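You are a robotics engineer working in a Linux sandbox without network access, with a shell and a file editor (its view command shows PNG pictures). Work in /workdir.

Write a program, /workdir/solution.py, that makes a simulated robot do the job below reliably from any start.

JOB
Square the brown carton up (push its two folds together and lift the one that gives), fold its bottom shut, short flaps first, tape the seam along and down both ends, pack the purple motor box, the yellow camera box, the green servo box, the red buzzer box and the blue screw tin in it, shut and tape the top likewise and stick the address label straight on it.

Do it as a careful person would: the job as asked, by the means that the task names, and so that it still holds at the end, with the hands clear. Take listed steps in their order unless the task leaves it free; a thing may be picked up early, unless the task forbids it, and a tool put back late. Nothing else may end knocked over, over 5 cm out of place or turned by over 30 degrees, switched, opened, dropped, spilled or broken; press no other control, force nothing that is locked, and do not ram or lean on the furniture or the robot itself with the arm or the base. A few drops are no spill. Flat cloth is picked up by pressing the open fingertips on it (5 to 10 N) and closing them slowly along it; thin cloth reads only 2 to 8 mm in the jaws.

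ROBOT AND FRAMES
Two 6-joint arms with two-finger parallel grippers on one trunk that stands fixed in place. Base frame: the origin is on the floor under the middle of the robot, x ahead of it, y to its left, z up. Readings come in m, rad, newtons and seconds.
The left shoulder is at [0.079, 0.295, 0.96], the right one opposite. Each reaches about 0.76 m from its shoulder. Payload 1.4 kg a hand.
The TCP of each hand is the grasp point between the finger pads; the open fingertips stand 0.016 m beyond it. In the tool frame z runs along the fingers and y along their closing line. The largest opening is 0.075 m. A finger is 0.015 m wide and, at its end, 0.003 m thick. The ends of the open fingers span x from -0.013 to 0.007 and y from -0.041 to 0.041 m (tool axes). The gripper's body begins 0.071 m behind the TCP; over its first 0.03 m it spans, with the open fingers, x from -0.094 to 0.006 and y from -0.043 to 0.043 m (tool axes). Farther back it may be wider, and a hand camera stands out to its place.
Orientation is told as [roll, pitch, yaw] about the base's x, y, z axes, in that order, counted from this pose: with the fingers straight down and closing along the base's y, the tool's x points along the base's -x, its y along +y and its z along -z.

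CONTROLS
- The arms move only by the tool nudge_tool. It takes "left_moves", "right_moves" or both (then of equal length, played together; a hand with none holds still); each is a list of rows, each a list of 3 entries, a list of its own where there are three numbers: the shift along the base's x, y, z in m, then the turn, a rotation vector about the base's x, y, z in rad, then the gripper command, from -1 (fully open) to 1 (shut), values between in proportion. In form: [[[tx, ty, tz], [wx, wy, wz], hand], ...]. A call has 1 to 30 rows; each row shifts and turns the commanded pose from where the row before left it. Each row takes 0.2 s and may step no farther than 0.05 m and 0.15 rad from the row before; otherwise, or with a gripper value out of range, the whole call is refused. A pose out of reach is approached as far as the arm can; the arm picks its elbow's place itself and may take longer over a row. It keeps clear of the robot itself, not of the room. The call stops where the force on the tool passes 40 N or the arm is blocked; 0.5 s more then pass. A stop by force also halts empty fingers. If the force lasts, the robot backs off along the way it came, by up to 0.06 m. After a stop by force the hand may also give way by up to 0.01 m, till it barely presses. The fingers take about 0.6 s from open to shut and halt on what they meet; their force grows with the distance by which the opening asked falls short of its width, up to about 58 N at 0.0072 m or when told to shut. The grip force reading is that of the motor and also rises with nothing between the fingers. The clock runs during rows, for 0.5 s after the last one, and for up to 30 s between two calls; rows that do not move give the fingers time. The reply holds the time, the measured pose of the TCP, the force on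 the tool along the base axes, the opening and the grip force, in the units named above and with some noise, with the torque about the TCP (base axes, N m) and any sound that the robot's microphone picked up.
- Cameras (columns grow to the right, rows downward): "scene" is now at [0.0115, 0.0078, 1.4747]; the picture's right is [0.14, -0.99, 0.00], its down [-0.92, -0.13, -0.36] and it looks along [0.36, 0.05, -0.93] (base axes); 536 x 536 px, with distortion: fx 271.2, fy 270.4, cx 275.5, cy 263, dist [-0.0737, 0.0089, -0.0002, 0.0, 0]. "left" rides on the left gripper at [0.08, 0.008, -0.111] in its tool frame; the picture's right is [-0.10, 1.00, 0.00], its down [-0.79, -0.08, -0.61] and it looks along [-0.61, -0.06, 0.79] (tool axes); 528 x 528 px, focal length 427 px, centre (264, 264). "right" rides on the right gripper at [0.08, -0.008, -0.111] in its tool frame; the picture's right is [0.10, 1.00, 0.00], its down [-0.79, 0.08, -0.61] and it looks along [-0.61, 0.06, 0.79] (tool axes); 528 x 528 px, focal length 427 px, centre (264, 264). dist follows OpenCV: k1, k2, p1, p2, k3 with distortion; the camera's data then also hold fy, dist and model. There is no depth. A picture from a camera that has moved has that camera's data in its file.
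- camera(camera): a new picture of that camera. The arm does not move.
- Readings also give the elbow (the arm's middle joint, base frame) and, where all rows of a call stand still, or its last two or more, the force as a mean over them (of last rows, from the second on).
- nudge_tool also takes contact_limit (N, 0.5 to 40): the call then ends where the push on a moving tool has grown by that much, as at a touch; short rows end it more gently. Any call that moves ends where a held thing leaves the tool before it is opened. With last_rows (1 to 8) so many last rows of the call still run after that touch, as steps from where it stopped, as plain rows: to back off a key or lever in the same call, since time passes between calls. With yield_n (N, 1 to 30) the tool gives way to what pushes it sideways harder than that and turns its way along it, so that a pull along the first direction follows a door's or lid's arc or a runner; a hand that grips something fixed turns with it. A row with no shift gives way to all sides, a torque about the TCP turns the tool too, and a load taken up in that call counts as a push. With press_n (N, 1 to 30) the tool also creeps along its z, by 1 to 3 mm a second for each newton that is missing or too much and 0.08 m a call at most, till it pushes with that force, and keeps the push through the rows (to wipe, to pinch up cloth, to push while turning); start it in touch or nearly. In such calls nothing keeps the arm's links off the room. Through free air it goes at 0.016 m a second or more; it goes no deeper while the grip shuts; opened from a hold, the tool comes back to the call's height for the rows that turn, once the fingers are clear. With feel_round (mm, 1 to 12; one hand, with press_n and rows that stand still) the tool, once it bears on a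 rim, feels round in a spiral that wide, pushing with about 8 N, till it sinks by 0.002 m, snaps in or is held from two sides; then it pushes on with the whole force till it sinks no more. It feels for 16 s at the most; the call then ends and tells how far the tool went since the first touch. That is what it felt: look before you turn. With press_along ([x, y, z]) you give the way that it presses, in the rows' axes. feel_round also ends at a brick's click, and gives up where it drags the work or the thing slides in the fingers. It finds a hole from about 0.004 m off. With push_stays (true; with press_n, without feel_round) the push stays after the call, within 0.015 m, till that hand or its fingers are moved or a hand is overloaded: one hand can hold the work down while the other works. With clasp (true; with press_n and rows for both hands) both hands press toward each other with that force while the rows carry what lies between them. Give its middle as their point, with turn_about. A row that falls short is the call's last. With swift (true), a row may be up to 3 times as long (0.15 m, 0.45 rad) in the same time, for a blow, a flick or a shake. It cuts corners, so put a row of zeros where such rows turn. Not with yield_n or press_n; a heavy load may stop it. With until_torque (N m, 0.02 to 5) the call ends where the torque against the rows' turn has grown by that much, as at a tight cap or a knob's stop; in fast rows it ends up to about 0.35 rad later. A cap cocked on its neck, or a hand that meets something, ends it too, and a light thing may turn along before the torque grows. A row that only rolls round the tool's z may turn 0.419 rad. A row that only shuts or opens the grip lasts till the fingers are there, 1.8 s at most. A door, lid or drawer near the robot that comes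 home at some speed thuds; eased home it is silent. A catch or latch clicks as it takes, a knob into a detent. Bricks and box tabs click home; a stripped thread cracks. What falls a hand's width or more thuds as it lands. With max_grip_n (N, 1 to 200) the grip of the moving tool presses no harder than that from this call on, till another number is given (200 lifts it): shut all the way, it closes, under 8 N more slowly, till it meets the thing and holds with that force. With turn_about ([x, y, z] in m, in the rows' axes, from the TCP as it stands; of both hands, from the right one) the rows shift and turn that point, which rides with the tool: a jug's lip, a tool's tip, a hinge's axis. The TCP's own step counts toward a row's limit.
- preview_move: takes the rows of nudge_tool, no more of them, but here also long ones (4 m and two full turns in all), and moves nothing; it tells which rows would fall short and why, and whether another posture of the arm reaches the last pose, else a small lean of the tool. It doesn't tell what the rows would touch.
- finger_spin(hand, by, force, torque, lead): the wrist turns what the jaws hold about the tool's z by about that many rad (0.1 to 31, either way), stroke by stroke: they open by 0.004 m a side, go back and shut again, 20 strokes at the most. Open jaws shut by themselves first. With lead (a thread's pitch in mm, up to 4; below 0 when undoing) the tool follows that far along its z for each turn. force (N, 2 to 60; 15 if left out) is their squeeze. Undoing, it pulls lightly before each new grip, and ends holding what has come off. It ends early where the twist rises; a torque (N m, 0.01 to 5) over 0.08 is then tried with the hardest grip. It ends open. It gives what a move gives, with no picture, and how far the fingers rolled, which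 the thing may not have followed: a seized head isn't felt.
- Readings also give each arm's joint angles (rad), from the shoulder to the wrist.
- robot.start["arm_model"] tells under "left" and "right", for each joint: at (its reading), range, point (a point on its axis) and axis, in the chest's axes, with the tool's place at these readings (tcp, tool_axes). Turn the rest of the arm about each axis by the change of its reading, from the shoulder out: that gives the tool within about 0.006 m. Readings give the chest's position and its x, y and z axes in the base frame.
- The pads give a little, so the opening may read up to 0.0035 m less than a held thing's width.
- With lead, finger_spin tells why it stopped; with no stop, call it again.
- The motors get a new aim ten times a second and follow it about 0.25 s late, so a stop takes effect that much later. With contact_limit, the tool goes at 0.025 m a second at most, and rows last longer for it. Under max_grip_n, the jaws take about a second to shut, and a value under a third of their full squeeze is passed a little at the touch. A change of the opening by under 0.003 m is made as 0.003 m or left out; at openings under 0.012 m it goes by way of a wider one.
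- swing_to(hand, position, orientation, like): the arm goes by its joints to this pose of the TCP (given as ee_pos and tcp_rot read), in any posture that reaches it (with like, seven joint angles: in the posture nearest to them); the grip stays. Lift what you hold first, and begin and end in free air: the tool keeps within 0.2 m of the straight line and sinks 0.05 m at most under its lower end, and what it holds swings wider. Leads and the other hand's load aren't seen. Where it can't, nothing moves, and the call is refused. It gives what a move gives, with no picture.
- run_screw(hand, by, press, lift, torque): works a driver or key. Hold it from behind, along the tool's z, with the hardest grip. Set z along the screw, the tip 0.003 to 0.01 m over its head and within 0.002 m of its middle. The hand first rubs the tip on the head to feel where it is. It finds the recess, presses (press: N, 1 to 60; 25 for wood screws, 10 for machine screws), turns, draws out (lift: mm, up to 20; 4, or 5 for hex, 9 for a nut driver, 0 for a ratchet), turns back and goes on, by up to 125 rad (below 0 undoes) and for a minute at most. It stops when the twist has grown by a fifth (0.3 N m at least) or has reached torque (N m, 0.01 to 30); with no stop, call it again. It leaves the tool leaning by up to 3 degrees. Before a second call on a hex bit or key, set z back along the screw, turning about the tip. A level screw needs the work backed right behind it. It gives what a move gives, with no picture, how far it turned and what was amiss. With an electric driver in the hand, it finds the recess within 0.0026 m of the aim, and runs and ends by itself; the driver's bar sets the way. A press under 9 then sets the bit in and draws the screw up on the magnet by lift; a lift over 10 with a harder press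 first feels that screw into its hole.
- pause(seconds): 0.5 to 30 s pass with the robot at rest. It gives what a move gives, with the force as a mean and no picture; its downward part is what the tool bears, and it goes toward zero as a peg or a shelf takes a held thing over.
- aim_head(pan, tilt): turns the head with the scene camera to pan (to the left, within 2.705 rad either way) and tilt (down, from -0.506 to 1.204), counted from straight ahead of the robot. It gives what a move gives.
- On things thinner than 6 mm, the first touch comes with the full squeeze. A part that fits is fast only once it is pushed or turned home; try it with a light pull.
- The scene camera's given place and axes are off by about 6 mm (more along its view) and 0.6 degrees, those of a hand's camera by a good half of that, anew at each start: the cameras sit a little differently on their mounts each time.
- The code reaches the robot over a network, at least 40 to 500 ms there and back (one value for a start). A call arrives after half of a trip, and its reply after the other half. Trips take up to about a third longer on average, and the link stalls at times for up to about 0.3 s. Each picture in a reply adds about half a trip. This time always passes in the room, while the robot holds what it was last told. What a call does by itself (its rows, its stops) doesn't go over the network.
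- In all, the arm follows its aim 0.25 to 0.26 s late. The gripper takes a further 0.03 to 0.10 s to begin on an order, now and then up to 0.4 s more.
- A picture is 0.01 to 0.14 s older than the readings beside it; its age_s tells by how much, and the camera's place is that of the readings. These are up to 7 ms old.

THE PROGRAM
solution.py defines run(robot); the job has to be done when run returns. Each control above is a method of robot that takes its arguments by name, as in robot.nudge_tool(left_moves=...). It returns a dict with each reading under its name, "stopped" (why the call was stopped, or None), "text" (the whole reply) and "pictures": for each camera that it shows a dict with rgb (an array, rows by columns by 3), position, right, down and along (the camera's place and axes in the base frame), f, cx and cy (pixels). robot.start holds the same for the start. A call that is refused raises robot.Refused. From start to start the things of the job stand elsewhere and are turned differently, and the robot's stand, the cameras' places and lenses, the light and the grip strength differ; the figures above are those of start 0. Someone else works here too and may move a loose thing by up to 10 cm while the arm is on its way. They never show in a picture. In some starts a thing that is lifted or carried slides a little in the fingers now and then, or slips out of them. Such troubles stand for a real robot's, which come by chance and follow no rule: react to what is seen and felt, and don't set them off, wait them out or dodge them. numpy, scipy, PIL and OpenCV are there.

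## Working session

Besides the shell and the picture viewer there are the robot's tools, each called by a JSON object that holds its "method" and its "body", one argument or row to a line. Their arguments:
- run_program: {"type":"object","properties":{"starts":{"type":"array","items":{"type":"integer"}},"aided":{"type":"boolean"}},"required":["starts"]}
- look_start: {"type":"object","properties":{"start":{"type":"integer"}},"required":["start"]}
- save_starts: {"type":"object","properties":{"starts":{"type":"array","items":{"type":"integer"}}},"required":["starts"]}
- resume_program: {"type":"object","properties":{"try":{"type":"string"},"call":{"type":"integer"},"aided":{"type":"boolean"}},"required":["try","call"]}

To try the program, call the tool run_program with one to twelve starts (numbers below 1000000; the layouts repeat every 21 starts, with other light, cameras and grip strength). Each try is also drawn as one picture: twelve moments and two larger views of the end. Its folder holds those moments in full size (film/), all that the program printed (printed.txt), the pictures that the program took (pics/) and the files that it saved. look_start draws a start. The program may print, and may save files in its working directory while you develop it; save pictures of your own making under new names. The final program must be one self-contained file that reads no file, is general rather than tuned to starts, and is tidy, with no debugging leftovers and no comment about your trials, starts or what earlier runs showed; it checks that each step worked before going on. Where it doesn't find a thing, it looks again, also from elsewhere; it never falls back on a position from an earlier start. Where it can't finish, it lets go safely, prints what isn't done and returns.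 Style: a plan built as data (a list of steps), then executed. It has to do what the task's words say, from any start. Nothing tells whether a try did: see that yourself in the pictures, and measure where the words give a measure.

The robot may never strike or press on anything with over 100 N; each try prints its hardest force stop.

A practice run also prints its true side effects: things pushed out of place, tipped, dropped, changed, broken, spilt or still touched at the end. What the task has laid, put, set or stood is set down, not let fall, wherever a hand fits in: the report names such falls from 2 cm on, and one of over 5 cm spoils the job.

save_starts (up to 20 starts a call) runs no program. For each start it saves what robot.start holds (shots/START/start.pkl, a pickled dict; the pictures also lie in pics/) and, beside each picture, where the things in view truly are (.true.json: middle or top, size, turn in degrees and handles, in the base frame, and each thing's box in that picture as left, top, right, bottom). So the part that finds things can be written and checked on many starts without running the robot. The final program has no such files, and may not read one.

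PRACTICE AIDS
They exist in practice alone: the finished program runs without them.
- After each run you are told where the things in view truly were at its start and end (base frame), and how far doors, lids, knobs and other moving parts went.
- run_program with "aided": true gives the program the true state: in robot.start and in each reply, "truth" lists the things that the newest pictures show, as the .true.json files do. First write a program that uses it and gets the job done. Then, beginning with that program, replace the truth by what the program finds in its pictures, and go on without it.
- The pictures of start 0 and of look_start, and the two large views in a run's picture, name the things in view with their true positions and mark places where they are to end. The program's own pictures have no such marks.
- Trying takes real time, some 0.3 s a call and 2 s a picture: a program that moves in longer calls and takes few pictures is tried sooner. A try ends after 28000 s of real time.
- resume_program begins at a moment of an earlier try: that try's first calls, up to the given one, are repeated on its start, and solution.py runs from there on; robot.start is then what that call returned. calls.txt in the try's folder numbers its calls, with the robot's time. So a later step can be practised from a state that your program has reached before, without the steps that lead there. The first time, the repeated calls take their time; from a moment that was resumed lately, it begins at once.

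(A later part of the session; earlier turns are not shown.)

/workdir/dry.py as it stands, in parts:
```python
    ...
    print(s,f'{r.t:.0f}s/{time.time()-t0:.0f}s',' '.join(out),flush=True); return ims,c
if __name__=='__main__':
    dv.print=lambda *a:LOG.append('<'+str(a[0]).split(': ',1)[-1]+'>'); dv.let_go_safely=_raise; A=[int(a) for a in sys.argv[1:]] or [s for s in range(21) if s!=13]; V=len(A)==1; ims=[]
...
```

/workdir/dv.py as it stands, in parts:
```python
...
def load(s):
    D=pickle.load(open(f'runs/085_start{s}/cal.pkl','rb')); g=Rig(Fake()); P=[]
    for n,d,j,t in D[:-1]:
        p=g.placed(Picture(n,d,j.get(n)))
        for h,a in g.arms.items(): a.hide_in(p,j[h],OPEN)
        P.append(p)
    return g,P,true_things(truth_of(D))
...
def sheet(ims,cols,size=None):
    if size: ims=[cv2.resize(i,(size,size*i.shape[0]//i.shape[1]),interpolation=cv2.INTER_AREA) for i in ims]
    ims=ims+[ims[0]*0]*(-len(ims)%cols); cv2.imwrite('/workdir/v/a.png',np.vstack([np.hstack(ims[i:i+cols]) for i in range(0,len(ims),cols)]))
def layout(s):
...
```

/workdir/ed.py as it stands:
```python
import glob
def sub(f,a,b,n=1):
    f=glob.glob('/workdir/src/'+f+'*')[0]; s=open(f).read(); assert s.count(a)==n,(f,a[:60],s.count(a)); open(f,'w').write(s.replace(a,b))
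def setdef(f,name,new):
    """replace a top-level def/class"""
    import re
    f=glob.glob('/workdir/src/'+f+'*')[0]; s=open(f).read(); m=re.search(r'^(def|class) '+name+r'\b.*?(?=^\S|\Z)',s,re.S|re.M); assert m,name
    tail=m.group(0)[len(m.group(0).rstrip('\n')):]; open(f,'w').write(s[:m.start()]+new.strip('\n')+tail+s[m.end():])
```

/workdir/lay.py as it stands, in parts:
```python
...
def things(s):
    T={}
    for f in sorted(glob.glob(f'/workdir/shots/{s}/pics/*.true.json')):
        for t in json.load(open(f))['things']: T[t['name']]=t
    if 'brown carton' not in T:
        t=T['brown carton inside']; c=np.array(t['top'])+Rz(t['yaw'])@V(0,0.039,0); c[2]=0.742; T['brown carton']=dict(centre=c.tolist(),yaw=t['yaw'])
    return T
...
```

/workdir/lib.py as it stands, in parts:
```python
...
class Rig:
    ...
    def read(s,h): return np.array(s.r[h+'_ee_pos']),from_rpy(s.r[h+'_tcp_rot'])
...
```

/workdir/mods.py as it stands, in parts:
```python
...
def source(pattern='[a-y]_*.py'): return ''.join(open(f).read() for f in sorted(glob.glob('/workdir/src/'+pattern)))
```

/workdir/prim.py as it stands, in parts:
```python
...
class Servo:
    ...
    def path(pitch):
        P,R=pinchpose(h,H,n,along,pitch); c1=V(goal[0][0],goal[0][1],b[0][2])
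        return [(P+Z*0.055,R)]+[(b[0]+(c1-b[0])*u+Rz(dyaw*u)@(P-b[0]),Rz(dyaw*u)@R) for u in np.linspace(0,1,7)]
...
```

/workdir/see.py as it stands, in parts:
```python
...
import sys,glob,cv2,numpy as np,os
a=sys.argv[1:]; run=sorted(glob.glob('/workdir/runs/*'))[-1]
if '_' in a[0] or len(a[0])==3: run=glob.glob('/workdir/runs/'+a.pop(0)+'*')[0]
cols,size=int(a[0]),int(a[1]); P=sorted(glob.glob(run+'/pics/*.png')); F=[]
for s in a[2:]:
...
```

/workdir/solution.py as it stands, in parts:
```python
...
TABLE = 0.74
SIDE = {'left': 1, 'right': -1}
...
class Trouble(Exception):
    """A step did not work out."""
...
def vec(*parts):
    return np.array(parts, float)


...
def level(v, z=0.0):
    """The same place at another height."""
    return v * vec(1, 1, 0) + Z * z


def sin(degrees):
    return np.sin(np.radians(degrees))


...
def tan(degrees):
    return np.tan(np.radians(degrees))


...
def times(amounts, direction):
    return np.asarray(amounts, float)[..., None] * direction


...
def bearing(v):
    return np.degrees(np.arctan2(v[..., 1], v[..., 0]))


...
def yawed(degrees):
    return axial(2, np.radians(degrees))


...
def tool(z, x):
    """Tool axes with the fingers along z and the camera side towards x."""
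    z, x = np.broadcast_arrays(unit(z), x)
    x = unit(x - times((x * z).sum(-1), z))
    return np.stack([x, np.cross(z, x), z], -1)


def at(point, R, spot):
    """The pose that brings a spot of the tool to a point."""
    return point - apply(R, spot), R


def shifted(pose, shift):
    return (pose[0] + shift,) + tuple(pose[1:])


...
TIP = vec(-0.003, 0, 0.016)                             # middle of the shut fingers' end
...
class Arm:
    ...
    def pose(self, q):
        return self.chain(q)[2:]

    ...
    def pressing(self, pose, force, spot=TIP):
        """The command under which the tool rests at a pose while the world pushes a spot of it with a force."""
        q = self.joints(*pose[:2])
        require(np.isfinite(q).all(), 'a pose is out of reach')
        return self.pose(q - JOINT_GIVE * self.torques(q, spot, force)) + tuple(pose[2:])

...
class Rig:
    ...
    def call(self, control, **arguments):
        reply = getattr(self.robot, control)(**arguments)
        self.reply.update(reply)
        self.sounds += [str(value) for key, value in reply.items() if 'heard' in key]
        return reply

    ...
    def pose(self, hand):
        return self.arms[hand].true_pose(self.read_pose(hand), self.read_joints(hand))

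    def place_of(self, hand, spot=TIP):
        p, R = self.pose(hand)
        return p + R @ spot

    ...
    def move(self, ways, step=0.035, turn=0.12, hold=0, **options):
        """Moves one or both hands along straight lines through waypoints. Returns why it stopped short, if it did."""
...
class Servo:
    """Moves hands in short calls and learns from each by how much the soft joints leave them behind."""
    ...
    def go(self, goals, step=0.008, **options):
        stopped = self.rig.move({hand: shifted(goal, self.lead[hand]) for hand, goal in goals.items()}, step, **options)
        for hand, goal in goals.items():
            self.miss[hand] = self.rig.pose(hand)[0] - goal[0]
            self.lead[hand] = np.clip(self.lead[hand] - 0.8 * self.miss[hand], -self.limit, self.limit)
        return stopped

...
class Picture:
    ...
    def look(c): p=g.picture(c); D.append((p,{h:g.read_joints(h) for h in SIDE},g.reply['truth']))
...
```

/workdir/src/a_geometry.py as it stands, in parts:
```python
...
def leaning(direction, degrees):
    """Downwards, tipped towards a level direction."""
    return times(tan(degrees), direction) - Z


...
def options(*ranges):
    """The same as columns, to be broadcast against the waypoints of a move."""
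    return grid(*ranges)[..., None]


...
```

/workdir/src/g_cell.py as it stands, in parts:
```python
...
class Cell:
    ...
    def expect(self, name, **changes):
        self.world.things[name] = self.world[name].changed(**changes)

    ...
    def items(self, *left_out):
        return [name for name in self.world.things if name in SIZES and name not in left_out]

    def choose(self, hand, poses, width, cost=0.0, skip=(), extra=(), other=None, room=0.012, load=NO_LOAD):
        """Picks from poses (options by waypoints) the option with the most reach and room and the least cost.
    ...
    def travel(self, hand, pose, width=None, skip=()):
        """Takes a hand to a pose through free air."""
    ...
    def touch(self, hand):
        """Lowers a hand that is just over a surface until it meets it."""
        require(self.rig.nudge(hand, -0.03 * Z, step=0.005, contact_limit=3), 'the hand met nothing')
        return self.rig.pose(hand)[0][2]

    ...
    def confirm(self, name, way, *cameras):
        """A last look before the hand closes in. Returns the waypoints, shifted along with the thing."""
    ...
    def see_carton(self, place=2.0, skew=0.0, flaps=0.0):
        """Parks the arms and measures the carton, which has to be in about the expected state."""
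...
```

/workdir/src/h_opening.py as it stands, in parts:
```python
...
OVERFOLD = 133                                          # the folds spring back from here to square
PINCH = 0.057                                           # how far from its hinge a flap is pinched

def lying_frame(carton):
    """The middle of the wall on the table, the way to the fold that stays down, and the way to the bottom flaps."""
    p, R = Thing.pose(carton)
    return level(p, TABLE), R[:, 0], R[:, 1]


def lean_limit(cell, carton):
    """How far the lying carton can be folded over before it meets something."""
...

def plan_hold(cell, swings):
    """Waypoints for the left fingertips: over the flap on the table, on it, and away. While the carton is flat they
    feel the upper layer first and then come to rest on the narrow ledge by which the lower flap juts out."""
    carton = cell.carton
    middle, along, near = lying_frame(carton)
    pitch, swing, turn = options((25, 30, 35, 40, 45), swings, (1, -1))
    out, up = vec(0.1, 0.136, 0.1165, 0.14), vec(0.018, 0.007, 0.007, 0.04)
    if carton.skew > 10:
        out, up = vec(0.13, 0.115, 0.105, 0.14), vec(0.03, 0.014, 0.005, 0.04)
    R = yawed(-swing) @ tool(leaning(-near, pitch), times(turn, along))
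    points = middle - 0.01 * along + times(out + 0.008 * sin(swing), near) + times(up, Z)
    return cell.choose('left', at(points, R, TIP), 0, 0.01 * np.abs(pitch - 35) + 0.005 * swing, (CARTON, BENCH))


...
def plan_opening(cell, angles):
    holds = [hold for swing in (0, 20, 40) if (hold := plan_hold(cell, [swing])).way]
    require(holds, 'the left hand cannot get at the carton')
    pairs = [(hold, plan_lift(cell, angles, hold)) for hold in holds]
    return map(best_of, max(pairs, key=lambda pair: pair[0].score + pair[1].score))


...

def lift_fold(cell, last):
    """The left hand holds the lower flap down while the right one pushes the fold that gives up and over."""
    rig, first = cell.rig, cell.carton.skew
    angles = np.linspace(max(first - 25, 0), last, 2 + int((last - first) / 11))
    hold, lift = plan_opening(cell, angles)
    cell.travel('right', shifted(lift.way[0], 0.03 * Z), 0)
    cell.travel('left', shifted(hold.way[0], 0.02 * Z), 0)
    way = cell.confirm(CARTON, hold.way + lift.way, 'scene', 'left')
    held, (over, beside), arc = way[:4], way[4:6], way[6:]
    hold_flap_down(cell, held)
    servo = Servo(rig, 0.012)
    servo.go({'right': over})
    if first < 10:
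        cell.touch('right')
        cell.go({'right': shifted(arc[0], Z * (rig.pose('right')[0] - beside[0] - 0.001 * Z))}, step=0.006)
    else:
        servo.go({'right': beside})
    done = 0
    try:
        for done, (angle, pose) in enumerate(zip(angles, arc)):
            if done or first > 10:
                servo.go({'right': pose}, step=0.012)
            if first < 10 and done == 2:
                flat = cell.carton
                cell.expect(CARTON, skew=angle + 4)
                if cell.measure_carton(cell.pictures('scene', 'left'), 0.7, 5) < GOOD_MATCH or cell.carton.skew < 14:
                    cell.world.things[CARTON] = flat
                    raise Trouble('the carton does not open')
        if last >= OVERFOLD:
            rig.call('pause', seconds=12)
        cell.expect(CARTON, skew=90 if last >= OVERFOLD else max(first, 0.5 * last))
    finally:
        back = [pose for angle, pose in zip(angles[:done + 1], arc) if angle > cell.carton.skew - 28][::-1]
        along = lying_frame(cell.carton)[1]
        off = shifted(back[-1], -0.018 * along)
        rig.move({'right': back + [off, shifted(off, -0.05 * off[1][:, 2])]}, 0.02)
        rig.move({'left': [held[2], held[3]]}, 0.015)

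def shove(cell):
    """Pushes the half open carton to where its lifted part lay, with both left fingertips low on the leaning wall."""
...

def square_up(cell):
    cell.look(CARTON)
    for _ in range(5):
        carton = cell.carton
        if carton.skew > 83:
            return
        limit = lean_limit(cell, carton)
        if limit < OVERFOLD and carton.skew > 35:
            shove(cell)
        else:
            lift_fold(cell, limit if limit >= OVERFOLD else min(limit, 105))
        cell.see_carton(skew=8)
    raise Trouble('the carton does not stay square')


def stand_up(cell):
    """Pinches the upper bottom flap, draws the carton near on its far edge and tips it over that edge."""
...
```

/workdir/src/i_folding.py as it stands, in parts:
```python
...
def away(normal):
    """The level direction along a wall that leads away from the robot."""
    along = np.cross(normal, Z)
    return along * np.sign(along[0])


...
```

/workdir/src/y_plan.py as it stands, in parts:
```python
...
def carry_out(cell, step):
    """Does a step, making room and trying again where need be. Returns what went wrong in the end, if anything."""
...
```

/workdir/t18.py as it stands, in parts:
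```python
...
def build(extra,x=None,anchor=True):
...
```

```bash
cd /workdir; cat > tail.py <<'E'


# ===== development tail (not part of the final program) =====
import pickle, sys, time, traceback
np.set_printoptions(precision=3, suppress=True, linewidth=200)
class Proxy:
    def __init__(s, robot): s.robot, s.start, s.n, s.truth, s.log = robot, robot.start, 0, {}, open('log.txt', 'w'); s.note(robot.start)
    def note(s, r):
        if r.get('truth') and r.get('pictures'): s.last = r['truth']; s.truth.update({t['name']: t for t in r['truth']})
    def __getattr__(s, k):
        def f(**a):
            st = [f'{x.name}:{x.lineno}' for x in traceback.extract_stack()[:-1] if x.filename.endswith('solution.py') and x.name not in ('run', 'carry_out', 'call', 'move', '<lambda>', '<listcomp>')]
            r = getattr(s.robot, k)(**a); s.n += 1; s.note(r)
            x = {q: v for q, v in r.items() if 'heard' in q or 'reach' in q}
            F = ' '.join(f"{h[0]}F{np.round(r[h+'_ft_force']).astype(int)} o{r[h+'_opening']*1000:.1f}" for h in SIDE if h + '_moves' in a)
            print(s.n, f"{r['clock']:.0f}", a.get('camera', k if k != 'nudge_tool' else len(a.get('left_moves') or a['right_moves'])), '/'.join(st), F, r.get('stopped') or '', x or '', file=s.log, flush=True)
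            if (r.get('stopped') and 'contact_limit' not in a) or x: print('   !', s.n, st[-2:], (r.get('stopped') or '')[:70], str(list(x.values()))[:90] if x else '')
            return r
        return f
def carton_true(T):
    A = []; B = []; W = {'front': (-Y * 0.0765, X), 'back': (Y * 0.0765, -X), 'left': (X * 0.112, Y), 'right': (-X * 0.112, -Y)}
    for t in T:
        n = t['name'].split()
        if n[0] != 'brown' or len(n) < 4 or n[2] not in W: continue
        c, ax = W[n[2]]
        if n[3] == 'wall': a = c; b = t['centre']; ax = -Z
        else: s = -1 if n[3] == 'bottom' else 1; a = c + Z * s * (0.045 if n[2] in ('front', 'back') else 0.042); b = t['pivot']; ax = -s * ax
        for k in (-0.06, 0.06): A.append(a + k * ax); B.append(np.array(b) + k * np.array(t['axis']))
    if len(A) < 4: return None
    A = np.array(A); B = np.array(B); R = Rotation.align_vectors(B - B.mean(0), A - A.mean(0))[0].as_matrix()
    return B.mean(0) - R @ A.mean(0), R
def tell(cell, look=False):
    P = cell.rig.robot; c = cell.world.things.get(CARTON)
    if look: cell.rig.call('camera', camera='scene')
    s = '' if not c else f'mine {c.place[0]:.3f},{c.place[1]:.3f},{c.place[2]:.0f} sk{c.skew:.0f} fl{c.flaps[1].round().astype(int)}'
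    if P.truth:
        f = carton_true(P.last); t = P.truth['brown carton']
        if c and c.lying or not f: s += f" | true {t['centre'][:2]} {t['yaw']+180:.0f}"
        else: s += f" | true {f[0][0]:.3f},{f[0][1]:.3f},{f[0][2]:.3f},{bearing(f[1][:,0]):.0f} up{f[1][2,2]:.2f}"
        s += ' ' + ' '.join(f"{''.join(w[0] for w in t['name'][13:].split()[:2]).upper()}{t['now']:.0f}" for t in sorted(P.last, key=lambda t: t['name'][-9:]) if 'now' in t and abs(t['now']) > 0.5)
    return s
class Loader(pickle.Unpickler):
    def find_class(s, m, n): return globals()[n] if n in globals() and isinstance(globals()[n], type) and m == __name__ else super().find_class(m, n)
class Saver(pickle.Pickler):
    def persistent_id(s, o): return 'robot' if isinstance(o, Proxy) else None
def save(cell, name):
    cell.rig.reply.pop('pictures', None)
    with open(f'{name}.pkl', 'wb') as f: Saver(f).dump((cell, cell.rig.robot.n, cell.rig.robot.truth))
_Trouble_init = Trouble.__init__
def _ti(s, *a):
    _Trouble_init(s, *a); print('   T', CELL[0].rig.robot.n, a[0][:70], [f'{x.name}:{x.lineno}' for x in traceback.extract_stack()[:-1] if x.filename.endswith('solution.py') and x.name not in ('run', 'carry_out', 'require', '__init__', 'best_of')][-3:])
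Trouble.__init__ = _ti
CELL = [None]
def run(robot):
    P = Proxy(robot); sys.modules.setdefault(__name__, type(sys)(__name__)).__dict__.update(globals())
    if RESUME:
        L = Loader(open('/workdir/runs/' + RESUME + '.pkl', 'rb')); L.persistent_load = lambda i: P
        cell, P.n, P.truth = L.load(); cell.rig.reply.update(robot.start); P.last = list(P.truth.values())
    else: cell = Cell(P)
    CELL[0] = cell
    if 'before' in globals(): before(cell)
    for i, step in enumerate(PLAN):
        if not FIRST <= i <= LAST: continue
        t0 = time.process_time(); why = carry_out(cell, step)
        print(f"[{i}] c{P.n} {cell.rig.reply['clock']:.0f}s cpu{time.process_time()-t0:.0f} {step.text[:22]}: {tell(cell)}", flush=True)
        if why: print('FAILED', why); save(cell, 'fail'); break
        save(cell, f's{i}')
    if 'after' in globals(): after(cell)
E
cat > build.py <<'E'
"""build.py final | build.py FIRST LAST [RESUME] ; extra dev code in x.py"""
import sys,mods,os,re
s=mods.source(); a=sys.argv[1:]
if a[0]!='final':
    s+=open('/workdir/tail.py').read()+f"FIRST,LAST,RESUME={a[0]},{a[1]},{a[2] if len(a)>2 else None!r}\n"+open('/workdir/x.py').read()
    if len(a)>2:
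        d,n=a[2].split('/'); print([l[:40] for l in open(f'/workdir/runs/{d}/printed.txt') if l.startswith(f'[{n[1:]}]')])
open('/workdir/solution.py','w').write(s); compile(s,'s','exec')
E
: > x.py
python build.py 0 4
```

```text
(no output)
```

{"method": "run_program", "body": {
  "starts": [1],
  "aided": true
}}

```text
start 1: the program crashed; ended at 7 s after 4 calls; force stops 0; side effects: none; picture: runs/086_start1/film.png
truly, at the start (base frame, m): brown carton middle [0.515, 0.135, 0.742], turned -90.0 degrees; purple motor box middle [0.43, 0.392, 0.764], turned 102.0 degrees; brown carton inside top [0.475, 0.135, 0.818], turned -90.0 degrees; yellow camera box middle [0.485, -0.185, 0.758], turned -88.0 degrees; green servo box middle [0.415, -0.188, 0.757], turned -86.0 degrees; red buzzer box middle [0.46, 0.448, 0.753], turned 3.0 degrees; blue screw tin middle [0.606, -0.158, 0.756], turned -83.0 degrees; address label middle [0.545, 0.345, 0.815], turned -90.0 degrees; red tape gun middle [0.564, -0.301, 0.769], turned 2.0 degrees; label feeder middle [0.571, 0.345, 0.777], turned -90.0 degrees; brown carton left bottom flap middle [0.435, 0.17, 0.748], turned to 0.0 degrees (shut 90.0, open 0.0)
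truly, at the end (base frame, m): brown carton middle [0.515, 0.135, 0.742], turned -90.0 degrees; purple motor box middle [0.43, 0.392, 0.764], turned 102.0 degrees; brown carton inside top [0.475, 0.135, 0.818], turned -90.0 degrees; yellow camera box middle [0.485, -0.185, 0.758], turned -88.0 degrees; green servo box middle [0.415, -0.188, 0.757], turned -86.0 degrees; red buzzer box middle [0.46, 0.448, 0.753], turned 3.0 degrees; blue screw tin middle [0.606, -0.158, 0.756], turned -83.0 degrees; address label middle [0.545, 0.345, 0.815], turned -90.0 degrees; label feeder middle [0.571, 0.345, 0.777], turned -90.0 degrees; red tape gun middle [0.564, -0.301, 0.769], turned 2.0 degrees; brown carton left bottom flap middle [0.435, 0.17, 0.748], turned to 0.0 degrees (shut 90.0, open 0.0); brown carton front bottom flap middle [0.431, 0.135, 0.742], turned to 0.0 degrees (shut 90.0, open 0.0); brown carton left wall middle [0.515, 0.17, 0.748], turned to 2.0 degrees (shut 90.0, open 0.0)
truly, parts that move: brown carton left bottom flap turns from 90 (shut) to 0 (open) degrees: 0 at the start, 0 to 0 on the way, 0 at the end; brown carton front bottom flap turns from 90 (shut) to 0 (open) degrees: 0 at the start, 0 to 0 on the way, 0 at the end; brown carton left wall turns from 90 (shut) to 0 (open) degrees: 2 at the start, 2 to 2 on the way, 2 at the end
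Traceback (most recent call last):
  File "solution.py", line 2546, in run
    t0 = time.process_time(); why = carry_out(cell, step)
                                    ~~~~~~~~~^^^^^^^^^^^^
  File "solution.py", line 2463, in carry_out
    step.action(cell, *step.arguments)
    ~~~~~~~~~~~^^^^^^^^^^^^^^^^^^^^^^^
  File "solution.py", line 1339, in get_ready
    for pictures in cell.other_views():
                    ~~~~~~~~~~~~~~~~^^
  File "solution.py", line 1231, in other_views
    yield self.pictures('scene')
          ~~~~~~~~~~~~~^^^^^^^^^
  File "solution.py", line 1207, in pictures
    pictures = [self.rig.picture(camera) for camera in cameras]
                ~~~~~~~~~~~~~~~~^^^^^^^^
  File "solution.py", line 436, in picture
    data = self.call('camera', camera=name)['pictures'][name]
           ~~~~~~~~~^^^^^^^^^^^^^^^^^^^^^^^
  File "solution.py", line 402, in call
    reply = getattr(self.robot, control)(**arguments)
  File "solution.py", line 2498, in f
    print(s.n, f"{r['clock']:.0f}", a.get('camera', k if k != 'nudge_tool' else len(a.get('left_moves') or a['right_moves'])), '/'.join(st), F, r.get('stopped') or '', x or '', file=s.log, flush=True)
                  ~^^^^^^^^^
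KeyError: 'clock'
```

```bash
cd /workdir; sed -i "s/{r\['clock'\]:.0f}\"/{r.get('clock',0):.0f}\"/" tail.py; python build.py 0 4
```

```text
(no output)
```

{"method": "run_program", "body": {
  "starts": [1],
  "aided": true
}}

```text
start 1: the program ran to its end; ended at 276 s after 131 calls; force stops 0; side effects: none; picture: runs/087_start1/film.png
truly, at the start (base frame, m): brown carton middle [0.515, 0.135, 0.742], turned -90.0 degrees; purple motor box middle [0.43, 0.392, 0.764], turned 102.0 degrees; brown carton inside top [0.475, 0.135, 0.818], turned -90.0 degrees; yellow camera box middle [0.485, -0.185, 0.758], turned -88.0 degrees; green servo box middle [0.415, -0.188, 0.757], turned -86.0 degrees; red buzzer box middle [0.46, 0.448, 0.753], turned 3.0 degrees; blue screw tin middle [0.606, -0.158, 0.756], turned -83.0 degrees; address label middle [0.545, 0.345, 0.815], turned -90.0 degrees; red tape gun middle [0.564, -0.301, 0.769], turned 2.0 degrees; label feeder middle [0.571, 0.345, 0.777], turned -90.0 degrees; brown carton left bottom flap middle [0.435, 0.17, 0.748], turned to 0.0 degrees (shut 90.0, open 0.0)
truly, at the end (base frame, m): brown carton middle [0.525, 0.152, 0.742], turned -91.0 degrees; brown carton inside top [0.486, 0.153, 0.819], turned -91.0 degrees; yellow camera box middle [0.485, -0.185, 0.758], turned -88.0 degrees; green servo box middle [0.415, -0.188, 0.757], turned -86.0 degrees; blue screw tin middle [0.56, -0.195, 0.756], turned -84.0 degrees; address label middle [0.545, 0.345, 0.815], turned -90.0 degrees; brown carton front bottom flap middle [0.442, 0.154, 0.742], turned to -0.0 degrees (shut 90.0, open 0.0); brown carton left bottom flap middle [0.446, 0.189, 0.748], turned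 to 0.4 degrees (shut 90.0, open 0.0); brown carton right wall middle [0.521, -0.033, 0.744], turned to 2.0 degrees (shut 90.0, open 0.0); brown carton right bottom flap middle [0.441, -0.031, 0.744], turned to 0.0 degrees (shut 90.0, open 0.0); brown carton right top flap middle [0.601, -0.034, 0.744], turned to 0.0 degrees (shut 90.0, open 0.0); brown carton back wall middle [0.522, 0.003, 0.751], turned to 178.0 degrees (shut 90.0, open 0.0); brown carton back bottom flap middle [0.438, 0.005, 0.751], turned to 0.0 degrees (shut 90.0, open 0.0); brown carton left wall middle [0.526, 0.188, 0.748], turned to 2.0 degrees (shut 90.0, open 0.0); brown carton back top flap middle [0.606, 0.001, 0.751], turned to 0.0 degrees (shut 90.0, open 0.0); red tape gun middle [0.564, -0.301, 0.769], turned 2.0 degrees
truly, parts that move: brown carton left bottom flap turns from 90 (shut) to 0 (open) degrees: 0 at the start, 0 to 0.4 on the way, 0.4 at the end; brown carton front bottom flap turns from 90 (shut) to 0 (open) degrees: 0 at the start, 0 to 0 on the way, -0 at the end; brown carton left wall turns from 90 (shut) to 0 (open) degrees: 2 at the start, 2 to 2 on the way, 2 at the end; brown carton left top flap turns from 90 (shut) to 0 (open) degrees: 0 at the start, 0 to 0 on the way, 0 at the end; brown carton back bottom flap turns from 90 (shut) to 0 (open) degrees: 0 at the start, 0 to 0 on the way, 0 at the end; brown carton front top flap turns from 90 (shut) to 0 (open) degrees: 0 at the start, 0 to 0 on the way, 0 at the end; brown carton back wall turns from 90 (shut) to 0 (open) degrees: 178 at the start, 178 to 178 on the way, 178 at the end; brown carton right bottom flap turns from 90 (shut) to 0 (open) degrees: -0 at the start, -0 to -0 on the way, 0 at the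 end
[0] c46 119s cpu14 find the things and ca: mine 0.514,0.139,91 sk2 fl[0 0 0 0] | true [0.515, 0.135] 90 BW178 RW2
   T 69 the carton does not open ['square_up:1501', 'lift_fold:1460']
square the carton up: the carton does not open
   T 98 the carton does not open ['square_up:1501', 'lift_fold:1460']
square the carton up: the carton does not open
   T 127 the carton does not open ['square_up:1501', 'lift_fold:1460']
square the carton up: the carton does not open
[1] c131 276s cpu4 square the carton up: mine 0.521,0.160,91 sk2 fl[0 0 0 0] | true [0.525, 0.154] 89 BW178 RW2 LW2
FAILED the carton does not open
```

```bash
cd /workdir; sed -n 44,75p runs/087_start1/log.txt | cut -c1-170; ls runs/087_start1/pics | grep png | tr '\n' ' '
```

```text
44 116 27 get_ready:1346/travel:1192/go:1179 rF[-3  1  0] o75.0  
45 0 right get_ready:1347/pictures:1207/picture:436   
46 119 9 get_ready:1348/park:1199/travel:1192/go:1179 rF[ 3 -2  4] o75.0  
47 0 scene square_up:1492/look:1256/pictures:1207/picture:436   
48 134 16 square_up:1501/lift_fold:1438/travel:1192/go:1179 rF[-5  0  2] o0.0  
49 138 17 square_up:1501/lift_fold:1439/travel:1192/go:1179 lF[0 0 3] o0.0  
50 0 scene square_up:1501/lift_fold:1440/confirm:1271/pictures:1207/picture:436   
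51 0 left square_up:1501/lift_fold:1440/confirm:1271/pictures:1207/picture:436   
52 141 3 square_up:1501/lift_fold:1442/hold_flap_down:1422/go:515 lF[1 1 2] o0.0  
53 143 6 square_up:1501/lift_fold:1442/hold_flap_down:1424/touch:1203/nudge:499 lF[ 0  0 -2] o0.0 stopped in row 4 (left hand): the force on the tool changed by as much a
54 145 5 square_up:1501/lift_fold:1442/hold_flap_down:1426/go:1179 lF[ 3 -2 -3] o0.0  
55 146 2 square_up:1501/lift_fold:1442/hold_flap_down:1428/go:515 lF[-2  3  2] o0.0  
56 147 1 square_up:1501/lift_fold:1442/hold_flap_down:1428/go:515 lF[-3  3  2] o0.0  
57 148 1 square_up:1501/lift_fold:1442/hold_flap_down:1428/go:515 lF[-2  2  2] o0.0  
58 149 1 square_up:1501/lift_fold:1442/hold_flap_down:1428/go:515 lF[-3  2  2] o0.0  
59 150 1 square_up:1501/lift_fold:1442/hold_flap_down:1428/go:515 lF[-3  1  3] o0.0  
60 151 1 square_up:1501/lift_fold:1442/hold_flap_down:1428/go:515 lF[-4  2  2] o0.0  
61 152 1 square_up:1501/lift_fold:1442/hold_flap_down:1428/go:515 lF[-3  2  1] o0.0  
62 155 7 square_up:1501/lift_fold:1442/hold_flap_down:1430/go:1179 lF[-2 -2  6] o0.0  
63 156 4 square_up:1501/lift_fold:1444/go:515 rF[-1  0  2] o0.0  
64 158 6 square_up:1501/lift_fold:1446/touch:1203/nudge:499 rF[-5  0  1] o0.0 stopped in row 6 (right hand): the force on the tool changed by as much as was asked; the co
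65 160 6 square_up:1501/lift_fold:1447/go:1179 rF[-5 -3  4] o0.0  
66 162 2 square_up:1501/lift_fold:1454/go:515 rF[-6 -1  3] o0.0  
67 163 3 square_up:1501/lift_fold:1454/go:515 rF[ 3  0 -2] o0.0  
68 0 scene square_up:1501/lift_fold:1458/pictures:1207/picture:436   
69 0 left square_up:1501/lift_fold:1458/pictures:1207/picture:436   
70 167 9 square_up:1501/lift_fold:1468 rF[ 5  0 -1] o0.0  
71 169 5 square_up:1501/lift_fold:1469 lF[ 2 -2 -4] o0.0  
72 171 4 let_go_safely:2441/nudge:499 lF[ 0  1 -3] o0.0  
73 173 4 let_go_safely:2441/nudge:499 rF[ 2  1 -3] o0.0  
74 177 16 square_up:1492/look:1255/park:1199/travel:1192/go:1179 lF[ 0  0 -2] o0.0  
75 180 14 square_up:1492/look:1255/park:1199/travel:1192/go:1179 rF[ 2 -1  2] o0.0  
000_left.png 000_right.png 000_scene.png 005_scene.png 006_scene.png 008_left.png 011_left.png 013_left.png 017_left.png 020_left.png 022_left.png 025_left.png 028_left.png 031_left.png 035_right.png 038_right.png 040_right.png 044_right.png 047_right.png 050_right.png 054_right.png 057_right.png 060_right.png 062_scene.png 066_scene.png 067_left.png 086_scene.png 087_left.png 095_scene.png 098_scene.png 099_left.png 118_scene.png 119_left.png 127_scene.png 130_scene.png 131_left.png 149_scene.png 150_left.png 
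```

```bash
cd /workdir; cat > pv.py <<'E'
"""pv.py [run] cols size call[:x,y,w] ... : montage of the pictures taken at these calls"""
import sys,glob,cv2,numpy as np,os
def files(d):
    C=[int(l.split()[0]) for l in open(d+'/log.txt') if l.split()[2] in('scene','left','right')]
    F=sorted([f for f in glob.glob(d+'/pics/*.png') if not os.path.basename(f).startswith('000_')],key=lambda f:int(os.path.basename(f).split('_')[0]))
    return dict(zip(C[::-1],F[::-1]))
if __name__=='__main__':
    a=sys.argv[1:]; d=sorted(glob.glob('/workdir/runs/*'))[-1]
    if '_' in a[0]: d='/workdir/runs/'+a.pop(0)
    cols,size=int(a[0]),int(a[1]); M=files(d); I=[]
    for t in a[2:]:
        c,*r=t.split(':'); im=cv2.imread(M[int(c)])
        if r: x,y,w=map(int,r[0].split(',')); im=im[y:y+w,x:x+w]
        im=cv2.resize(im,(size,size),interpolation=cv2.INTER_CUBIC); cv2.putText(im,c,(4,18),0,0.6,(255,255,255),2); I.append(im)
    I+=[I[0]*0]*(-len(I)%cols); cv2.imwrite('/workdir/v/a.png',np.vstack([np.hstack(I[i:i+cols]) for i in range(0,len(I),cols)]))
E
python pv.py 3 500 50:120,140,300 51 68:120,140,300 69 97:120,140,300 98
```

```text
(no output)
```

View /workdir/v/a.png

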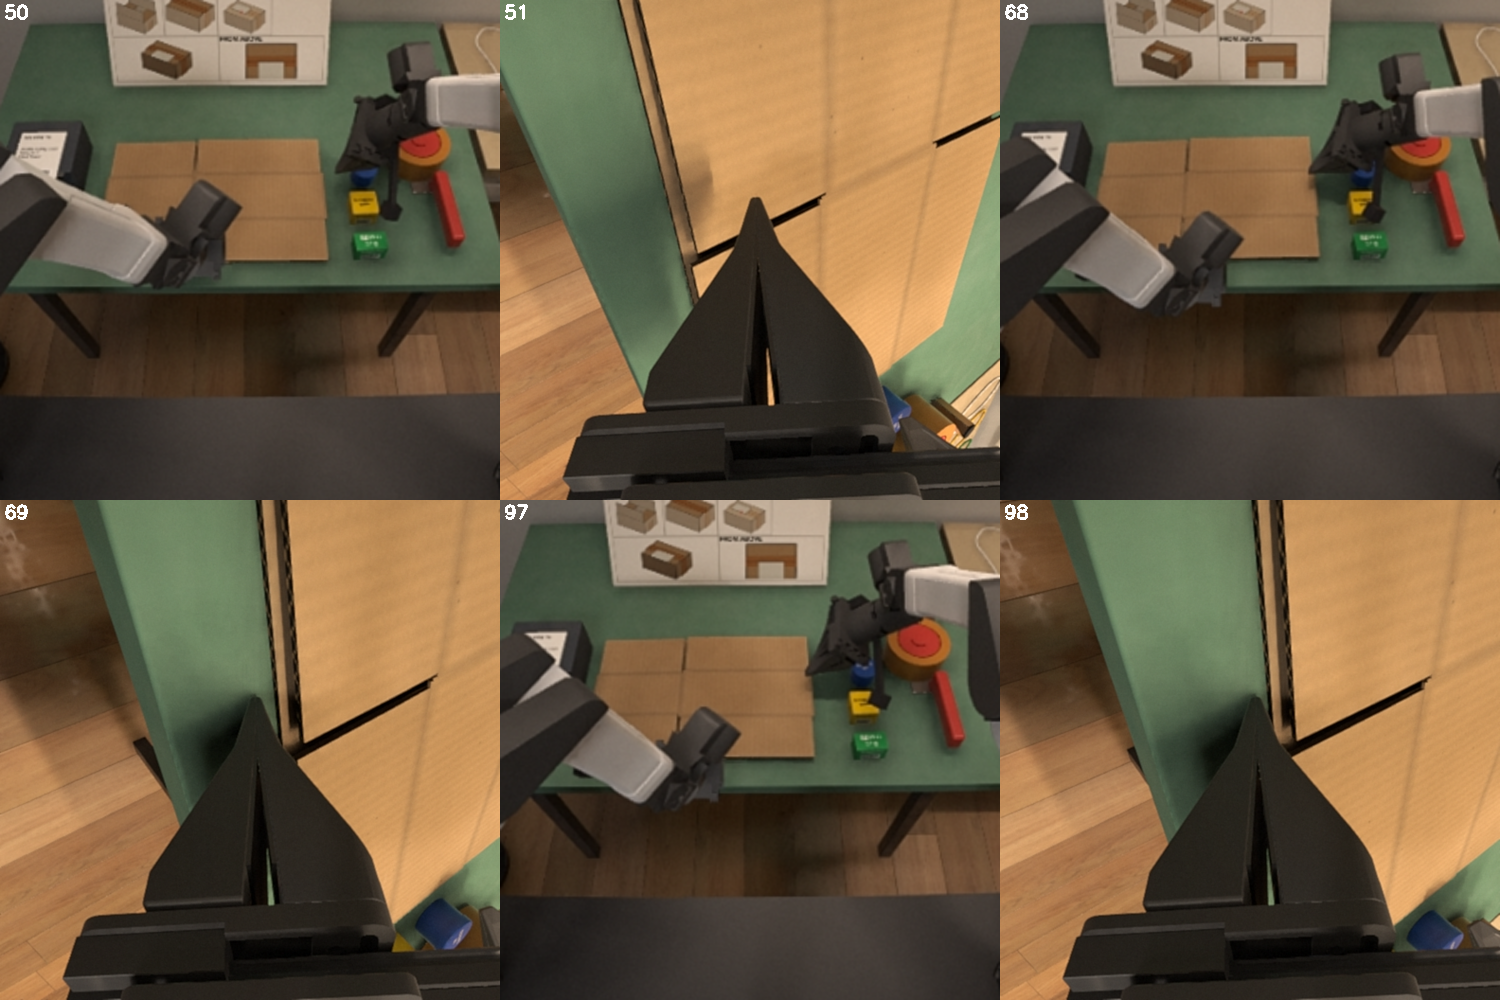

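```bash
cd /workdir; python - <<'E'
from ed import *
s=open('tail.py').read()
s=s.replace("""o{r[h+'_opening']*1000:.1f}" for h""","""o{r[h+'_opening']*1000:.1f} {s.tip(h, r)}" for h""")
s=s.replace("    def __getattr__(s, k):","""    def tip(s, h, r):
        if not CELL[0]: return ''
        g = CELL[0].rig; g.reply.update(r); return ','.join(f'{v:.1f}' for v in (g.place_of(h) - Z * TABLE) * 1000)
    def __getattr__(s, k):""")
s=s.replace("f'{x.name}:{x.lineno}' for x in traceback.extract_stack()[:-1] if x.filename.endswith('solution.py') and x.name not in ('run', 'carry_out', 'call', 'move', '<lambda>', '<listcomp>')]","f'{x.name}:{x.lineno}' for x in traceback.extract_stack()[:-1] if x.filename.endswith('solution.py') and x.name not in ('run', 'carry_out', 'call', 'move', '<lambda>', '<listcomp>', 'go', 'picture', 'pictures', 'nudge', 'jaws')][-2:]")
s=s.replace("r.get('stopped') or '', x or ''","(r.get('stopped') or '')[:60], x or ''")
open('tail.py','w').write(s)
setdef('h','plan_hold','''
def plan_hold(cell, swing):
    """Waypoints for the left fingertips: over the table, before the lower flap, on it, and away. While the carton is
    flat, that flap juts out by a narrow ledge only, on which nothing but a steep finger stays."""
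    carton = cell.carton
    middle, along, near = lying_frame(carton)
    pitches = (15, 18) if carton.skew < FLAT else (40, 45, 35, 30, 27)
    pitch, turn = options(pitches, (1, -1))
    inside = np.minimum((0.12 * tan(min(carton.skew, 45)) - 0.004) * tan(pitch - FINGER_TAPER), 0.012)
    out = vec(0.133, 0.131, 0.1175, 0.138) - inside * vec(0, 0, 1, 0) + 0.008 * sin(swing)
    up = vec(0.03, 0.0072, 0.0072, 0.04) + vec(0, 0.4, 0.3, 0) * inside
    R = yawed(-swing) @ tool(leaning(-near, pitch), times(turn, along))
    poses = at(middle - 0.01 * along + times(out, near) + times(up, Z), R, TIP)
    return cell.choose('left', poses, 0, 0.01 * np.abs(pitch - pitches[0]) + 0.005 * swing, (CARTON, BENCH))
''')
sub('h','plan_hold(cell, [swing])','plan_hold(cell, swing)')
sub('h','''PINCH = 0.057 ''','''FLAT, AJAR = 6, 36                                      # the skew that counts as flat, and the first one to lift to
FINGER_TAPER = 12.5
PINCH = 0.057 ''')
setdef('h','hold_flap_down','''
def hold_flap_down(cell, before, on):
    """Slides the left fingertips up to the upper layer's edge and presses them down there."""
    servo, near = Servo(cell.rig), lying_frame(cell.carton)[2]
    for u in (0, 0, 0.3, 0.6, 0.8, 1):
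        servo.go({'left': shifted(before, (on[0] - before[0]) * u)})
    resting = shifted(on, level(servo.lead['left']) - 0.003 * Z)
    cell.go({'left': cell.rig.arms['left'].pressing(resting, 7 * Z + near)}, step=0.004, hold=2)
''')
setdef('h','lift_fold','''
def lift_fold(cell, last):
    """The left hand holds the lower flap down while the right one pushes the fold that gives up and over."""
    rig, first = cell.rig, cell.carton.skew
    angles = np.linspace(max(first - 25, 0), last, 2 + int((last - first) / 11))
    hold, lift = plan_opening(cell, angles)
    cell.travel('right', shifted(lift.way[0], 0.03 * Z), 0)
    cell.travel('left', hold.way[0], 0)
    way = cell.confirm(CARTON, hold.way + lift.way, 'scene', 'left')
    (_, before, on, away), (over, beside), arc = way[:4], way[4:6], way[6:]
    hold_flap_down(cell, before, on)
    servo, done = Servo(rig, 0.012), 0
    try:
        servo.go({'right': over})
        if first < FLAT:
            cell.touch('right')
            cell.go({'right': shifted(arc[0], Z * (rig.pose('right')[0] - beside[0] - 0.001 * Z))}, step=0.006)
        else:
            servo.go({'right': beside})
        for done in range(first < FLAT, len(arc)):
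            servo.go({'right': arc[done]}, step=0.012)
        if last in (AJAR, OVERFOLD):
            rig.call('pause', seconds=12)
        cell.expect(CARTON, skew=np.interp(last, (AJAR, 105, OVERFOLD), (13, 52, 90)))
    finally:
        back = [pose for angle, pose in zip(angles[:done + 1], arc) if angle > cell.carton.skew - 28][::-1]
        off = shifted(back[-1], -0.018 * lying_frame(cell.carton)[1])
        rig.move({'right': back + [off, shifted(off, -0.05 * off[1][:, 2])]}, 0.02)
        rig.move({'left': [on, before, away]}, 0.015)
''')
setdef('h','square_up','''
def square_up(cell):
    cell.look(CARTON)
    for _ in range(8):
        carton = cell.see_carton(skew=8)
        if carton.skew > 83:
            return
        limit = lean_limit(cell, carton)
        if carton.skew < FLAT:
            lift_fold(cell, AJAR)
        elif limit < OVERFOLD and carton.skew > 35:
            shove(cell)
        else:
            lift_fold(cell, limit if limit >= OVERFOLD else min(limit, 105))
    raise Trouble('the carton does not stay square')
''')
E
cat > x.py <<'E'
_sc=Cell.see_carton
def _see(s,*a,**k):
    r=_sc(s,*a,**k); print('   see',s.rig.robot.n,tell(s)); return r
Cell.see_carton=_see
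E
python dry.py 1 19 | cut -c1-200; python build.py 1 4 087_start1/s0
```

```text
['[0] c46 119s cpu14 find the things and c']Traceback (most recent call last):
  File "/workdir/dry.py", line 84, in <module>
    for s in A: I=dry(s)[0]; ims+=I if V else I[-1:]
                  ~~~^^^
  File "/workdir/dry.py", line 75, in dry
    try: why=carry_out(c,st)
             ~~~~~~~~~^^^^^^
  File "<string>", line 2453, in carry_out
  File "<string>", line 1492, in square_up
  File "<string>", line 1449, in lift_fold
TypeError: 'numpy.bool' object cannot be interpreted as an integer
```

{"method": "resume_program", "body": {
  "try": "087_start1",
  "call": 46,
  "aided": true
}}

```text
start 1: the program crashed; ended at 150 s after 18 calls; force stops 0; side effects: none; picture: runs/088_start1/film.png
truly, at the start (base frame, m): brown carton middle [0.515, 0.135, 0.742], turned -90.0 degrees; purple motor box middle [0.43, 0.392, 0.764], turned 102.0 degrees; brown carton inside top [0.475, 0.135, 0.818], turned -90.0 degrees; yellow camera box middle [0.485, -0.185, 0.758], turned -88.0 degrees; green servo box middle [0.415, -0.188, 0.757], turned -86.0 degrees; red buzzer box middle [0.46, 0.448, 0.753], turned 3.0 degrees; blue screw tin middle [0.606, -0.158, 0.756], turned -83.0 degrees; address label middle [0.545, 0.345, 0.815], turned -90.0 degrees; red tape gun middle [0.564, -0.301, 0.769], turned 2.0 degrees; label feeder middle [0.571, 0.345, 0.777], turned -90.0 degrees; brown carton left bottom flap middle [0.435, 0.17, 0.748], turned to 0.0 degrees (shut 90.0, open 0.0)
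truly, at the end (base frame, m): brown carton middle [0.514, 0.144, 0.742], turned -89.0 degrees; purple motor box middle [0.43, 0.392, 0.764], turned 102.0 degrees; yellow camera box middle [0.485, -0.185, 0.758], turned -88.0 degrees; green servo box middle [0.415, -0.188, 0.757], turned -86.0 degrees; blue screw tin middle [0.56, -0.195, 0.756], turned -84.0 degrees; address label middle [0.545, 0.345, 0.815], turned -90.0 degrees; brown carton front bottom flap middle [0.43, 0.143, 0.742], turned to 0.0 degrees (shut 90.0, open 0.0); brown carton left bottom flap middle [0.434, 0.178, 0.748], turned to 0.0 degrees (shut 90.0, open 0.0); brown carton right wall middle [0.516, -0.041, 0.744], turned to 2.0 degrees (shut 90.0, open 0.0); brown carton right top flap middle [0.596, -0.04, 0.744], turned to -0.0 degrees (shut 90.0, open 0.0); brown carton back bottom flap middle [0.432, -0.007, 0.751], turned to 0.0 degrees (shut 90.0, open 0.0); brown carton back wall middle [0.516, -0.006, 0.751], turned to 178.0 degrees (shut 90.0, open 0.0); red tape gun middle [0.564, -0.301, 0.769], turned 2.0 degrees; brown carton left wall middle [0.514, 0.179, 0.748], turned to 2.0 degrees (shut 90.0, open 0.0); brown carton back top flap middle [0.6, -0.005, 0.751], turned to 0.0 degrees (shut 90.0, open 0.0); brown carton left top flap middle [0.594, 0.18, 0.748], turned to 0.0 degrees (shut 90.0, open 0.0)
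truly, parts that move: brown carton left bottom flap turns from 90 (shut) to 0 (open) degrees: 0 at the start, 0 to 0 on the way, 0 at the end; brown carton front bottom flap turns from 90 (shut) to 0 (open) degrees: 0 at the start, 0 to 0 on the way, 0 at the end; brown carton left wall turns from 90 (shut) to 0 (open) degrees: 2 at the start, 2 to 2 on the way, 2 at the end; brown carton left top flap turns from 90 (shut) to 0 (open) degrees: 0 at the start, 0 to 0 on the way, 0 at the end; brown carton back bottom flap turns from 90 (shut) to 0 (open) degrees: 0 at the start, 0 to 0 on the way, 0 at the end; brown carton front top flap turns from 90 (shut) to 0 (open) degrees: 0 at the start, 0 to 0 on the way, 0 at the end; brown carton back wall turns from 90 (shut) to 0 (open) degrees: 178 at the start, 178 to 178 on the way, 178 at the end; brown carton right bottom flap turns from 90 (shut) to 0 (open) degrees: -0 at the start, -0 to -0 on the way, -0 at the end
   see 48 mine 0.514,0.140,91 sk2 fl[0 0 0 0] | true [0.515, 0.135] 90 LW2
Traceback (most recent call last):
  File "solution.py", line 2539, in run
    t0 = time.process_time(); why = carry_out(cell, step)
                                    ~~~~~~~~~^^^^^^^^^^^^
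  File "solution.py", line 2453, in carry_out
    step.action(cell, *step.arguments)
    ~~~~~~~~~~~^^^^^^^^^^^^^^^^^^^^^^^
  File "solution.py", line 1488, in square_up
    lift_fold(cell, AJAR)
    ~~~~~~~~~^^^^^^^^^^^^
  File "solution.py", line 1449, in lift_fold
    for done in range(first < FLAT, len(arc)):
                ~~~~~^^^^^^^^^^^^^^^^^^^^^^^^
TypeError: 'numpy.bool' object cannot be interpreted as an integer
```

```bash
cd /workdir; sed -i 's/range(first < FLAT, len(arc))/range(int(first < FLAT), len(arc))/' src/h_*; cut -c1-120 runs/088_start1/log.txt | tail -16; python dry.py 1 19 | cut -c1-300
```

```text
49 126 16 lift_fold:1436/travel:1192 rF[ 0 -1  2] o0.0 546.6,-138.6,46.3  
50 130 17 lift_fold:1437/travel:1192 lF[0 1 3] o0.0 378.8,127.2,30.7  
51 0 scene lift_fold:1438/confirm:1271   
52 0 left lift_fold:1438/confirm:1271   
53 133 3 lift_fold:1440/hold_flap_down:1426 lF[0 0 2] o0.0 379.8,128.4,7.7  
54 134 1 lift_fold:1440/hold_flap_down:1426 lF[-4  2  2] o0.0 382.2,129.3,6.6  
55 135 1 lift_fold:1440/hold_flap_down:1426 lF[-4  2  2] o0.0 389.0,128.8,7.8  
56 136 1 lift_fold:1440/hold_flap_down:1426 lF[-4  2  2] o0.0 393.1,128.4,7.4  
57 137 1 lift_fold:1440/hold_flap_down:1426 lF[-3  2  1] o0.0 393.7,129.5,6.9  
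58 138 1 lift_fold:1440/hold_flap_down:1426 lF[-4  2  1] o0.0 398.0,128.2,7.8  
59 140 4 lift_fold:1440/hold_flap_down:1428 lF[-4  2  2] o0.0 393.4,128.1,1.8  
60 142 4 square_up:1488/lift_fold:1443 rF[-1 -1  1] o0.0 545.8,-137.9,16.4  
61 144 6 lift_fold:1445/touch:1203 rF[-3 -2  2] o0.0 546.0,-136.8,2.3 stopped in row 5 (right hand): the force on the to
62 146 6 square_up:1488/lift_fold:1446 rF[-6 -8  8] o0.0 545.5,-110.3,1.3  
63 147 5 square_up:1488/lift_fold:1457 rF[ 5  1 -2] o0.0 534.2,-145.6,41.0  
64 149 5 square_up:1488/lift_fold:1458 lF[ 3  0 -3] o0.0 376.7,126.4,38.4  
1 1024s/14s 
19 51s/0s [1] <the left hand cannot get at the carton> FAIL @square_up:1492/lift_fold:1435/plan_opening:1417/require:33
```

```bash
cd /workdir; python - <<'E'
from ed import *
sub('h','''    resting = shifted(on, level(servo.lead['left']) - 0.003 * Z)
    cell.go({'left': cell.rig.arms['left'].pressing(resting, 7 * Z + near)}, step=0.004, hold=2)
''','''    resting = shifted(on, servo.lead['left'] - 0.0045 * Z - 0.002 * near)
    cell.go({'left': resting}, step=0.002, hold=1)
    cell.go({'left': cell.rig.arms['left'].pressing(resting, 6 * Z + near)}, step=0.003, hold=2)
''')
E
cat >> x.py <<'E'
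_hf=hold_flap_down
def hold_flap_down(cell,*a): _hf(cell,*a); cell.rig.call('camera',camera='left')
E
python build.py 1 4 087_start1/s0
```

```text
['[0] c46 119s cpu14 find the things and c']
```

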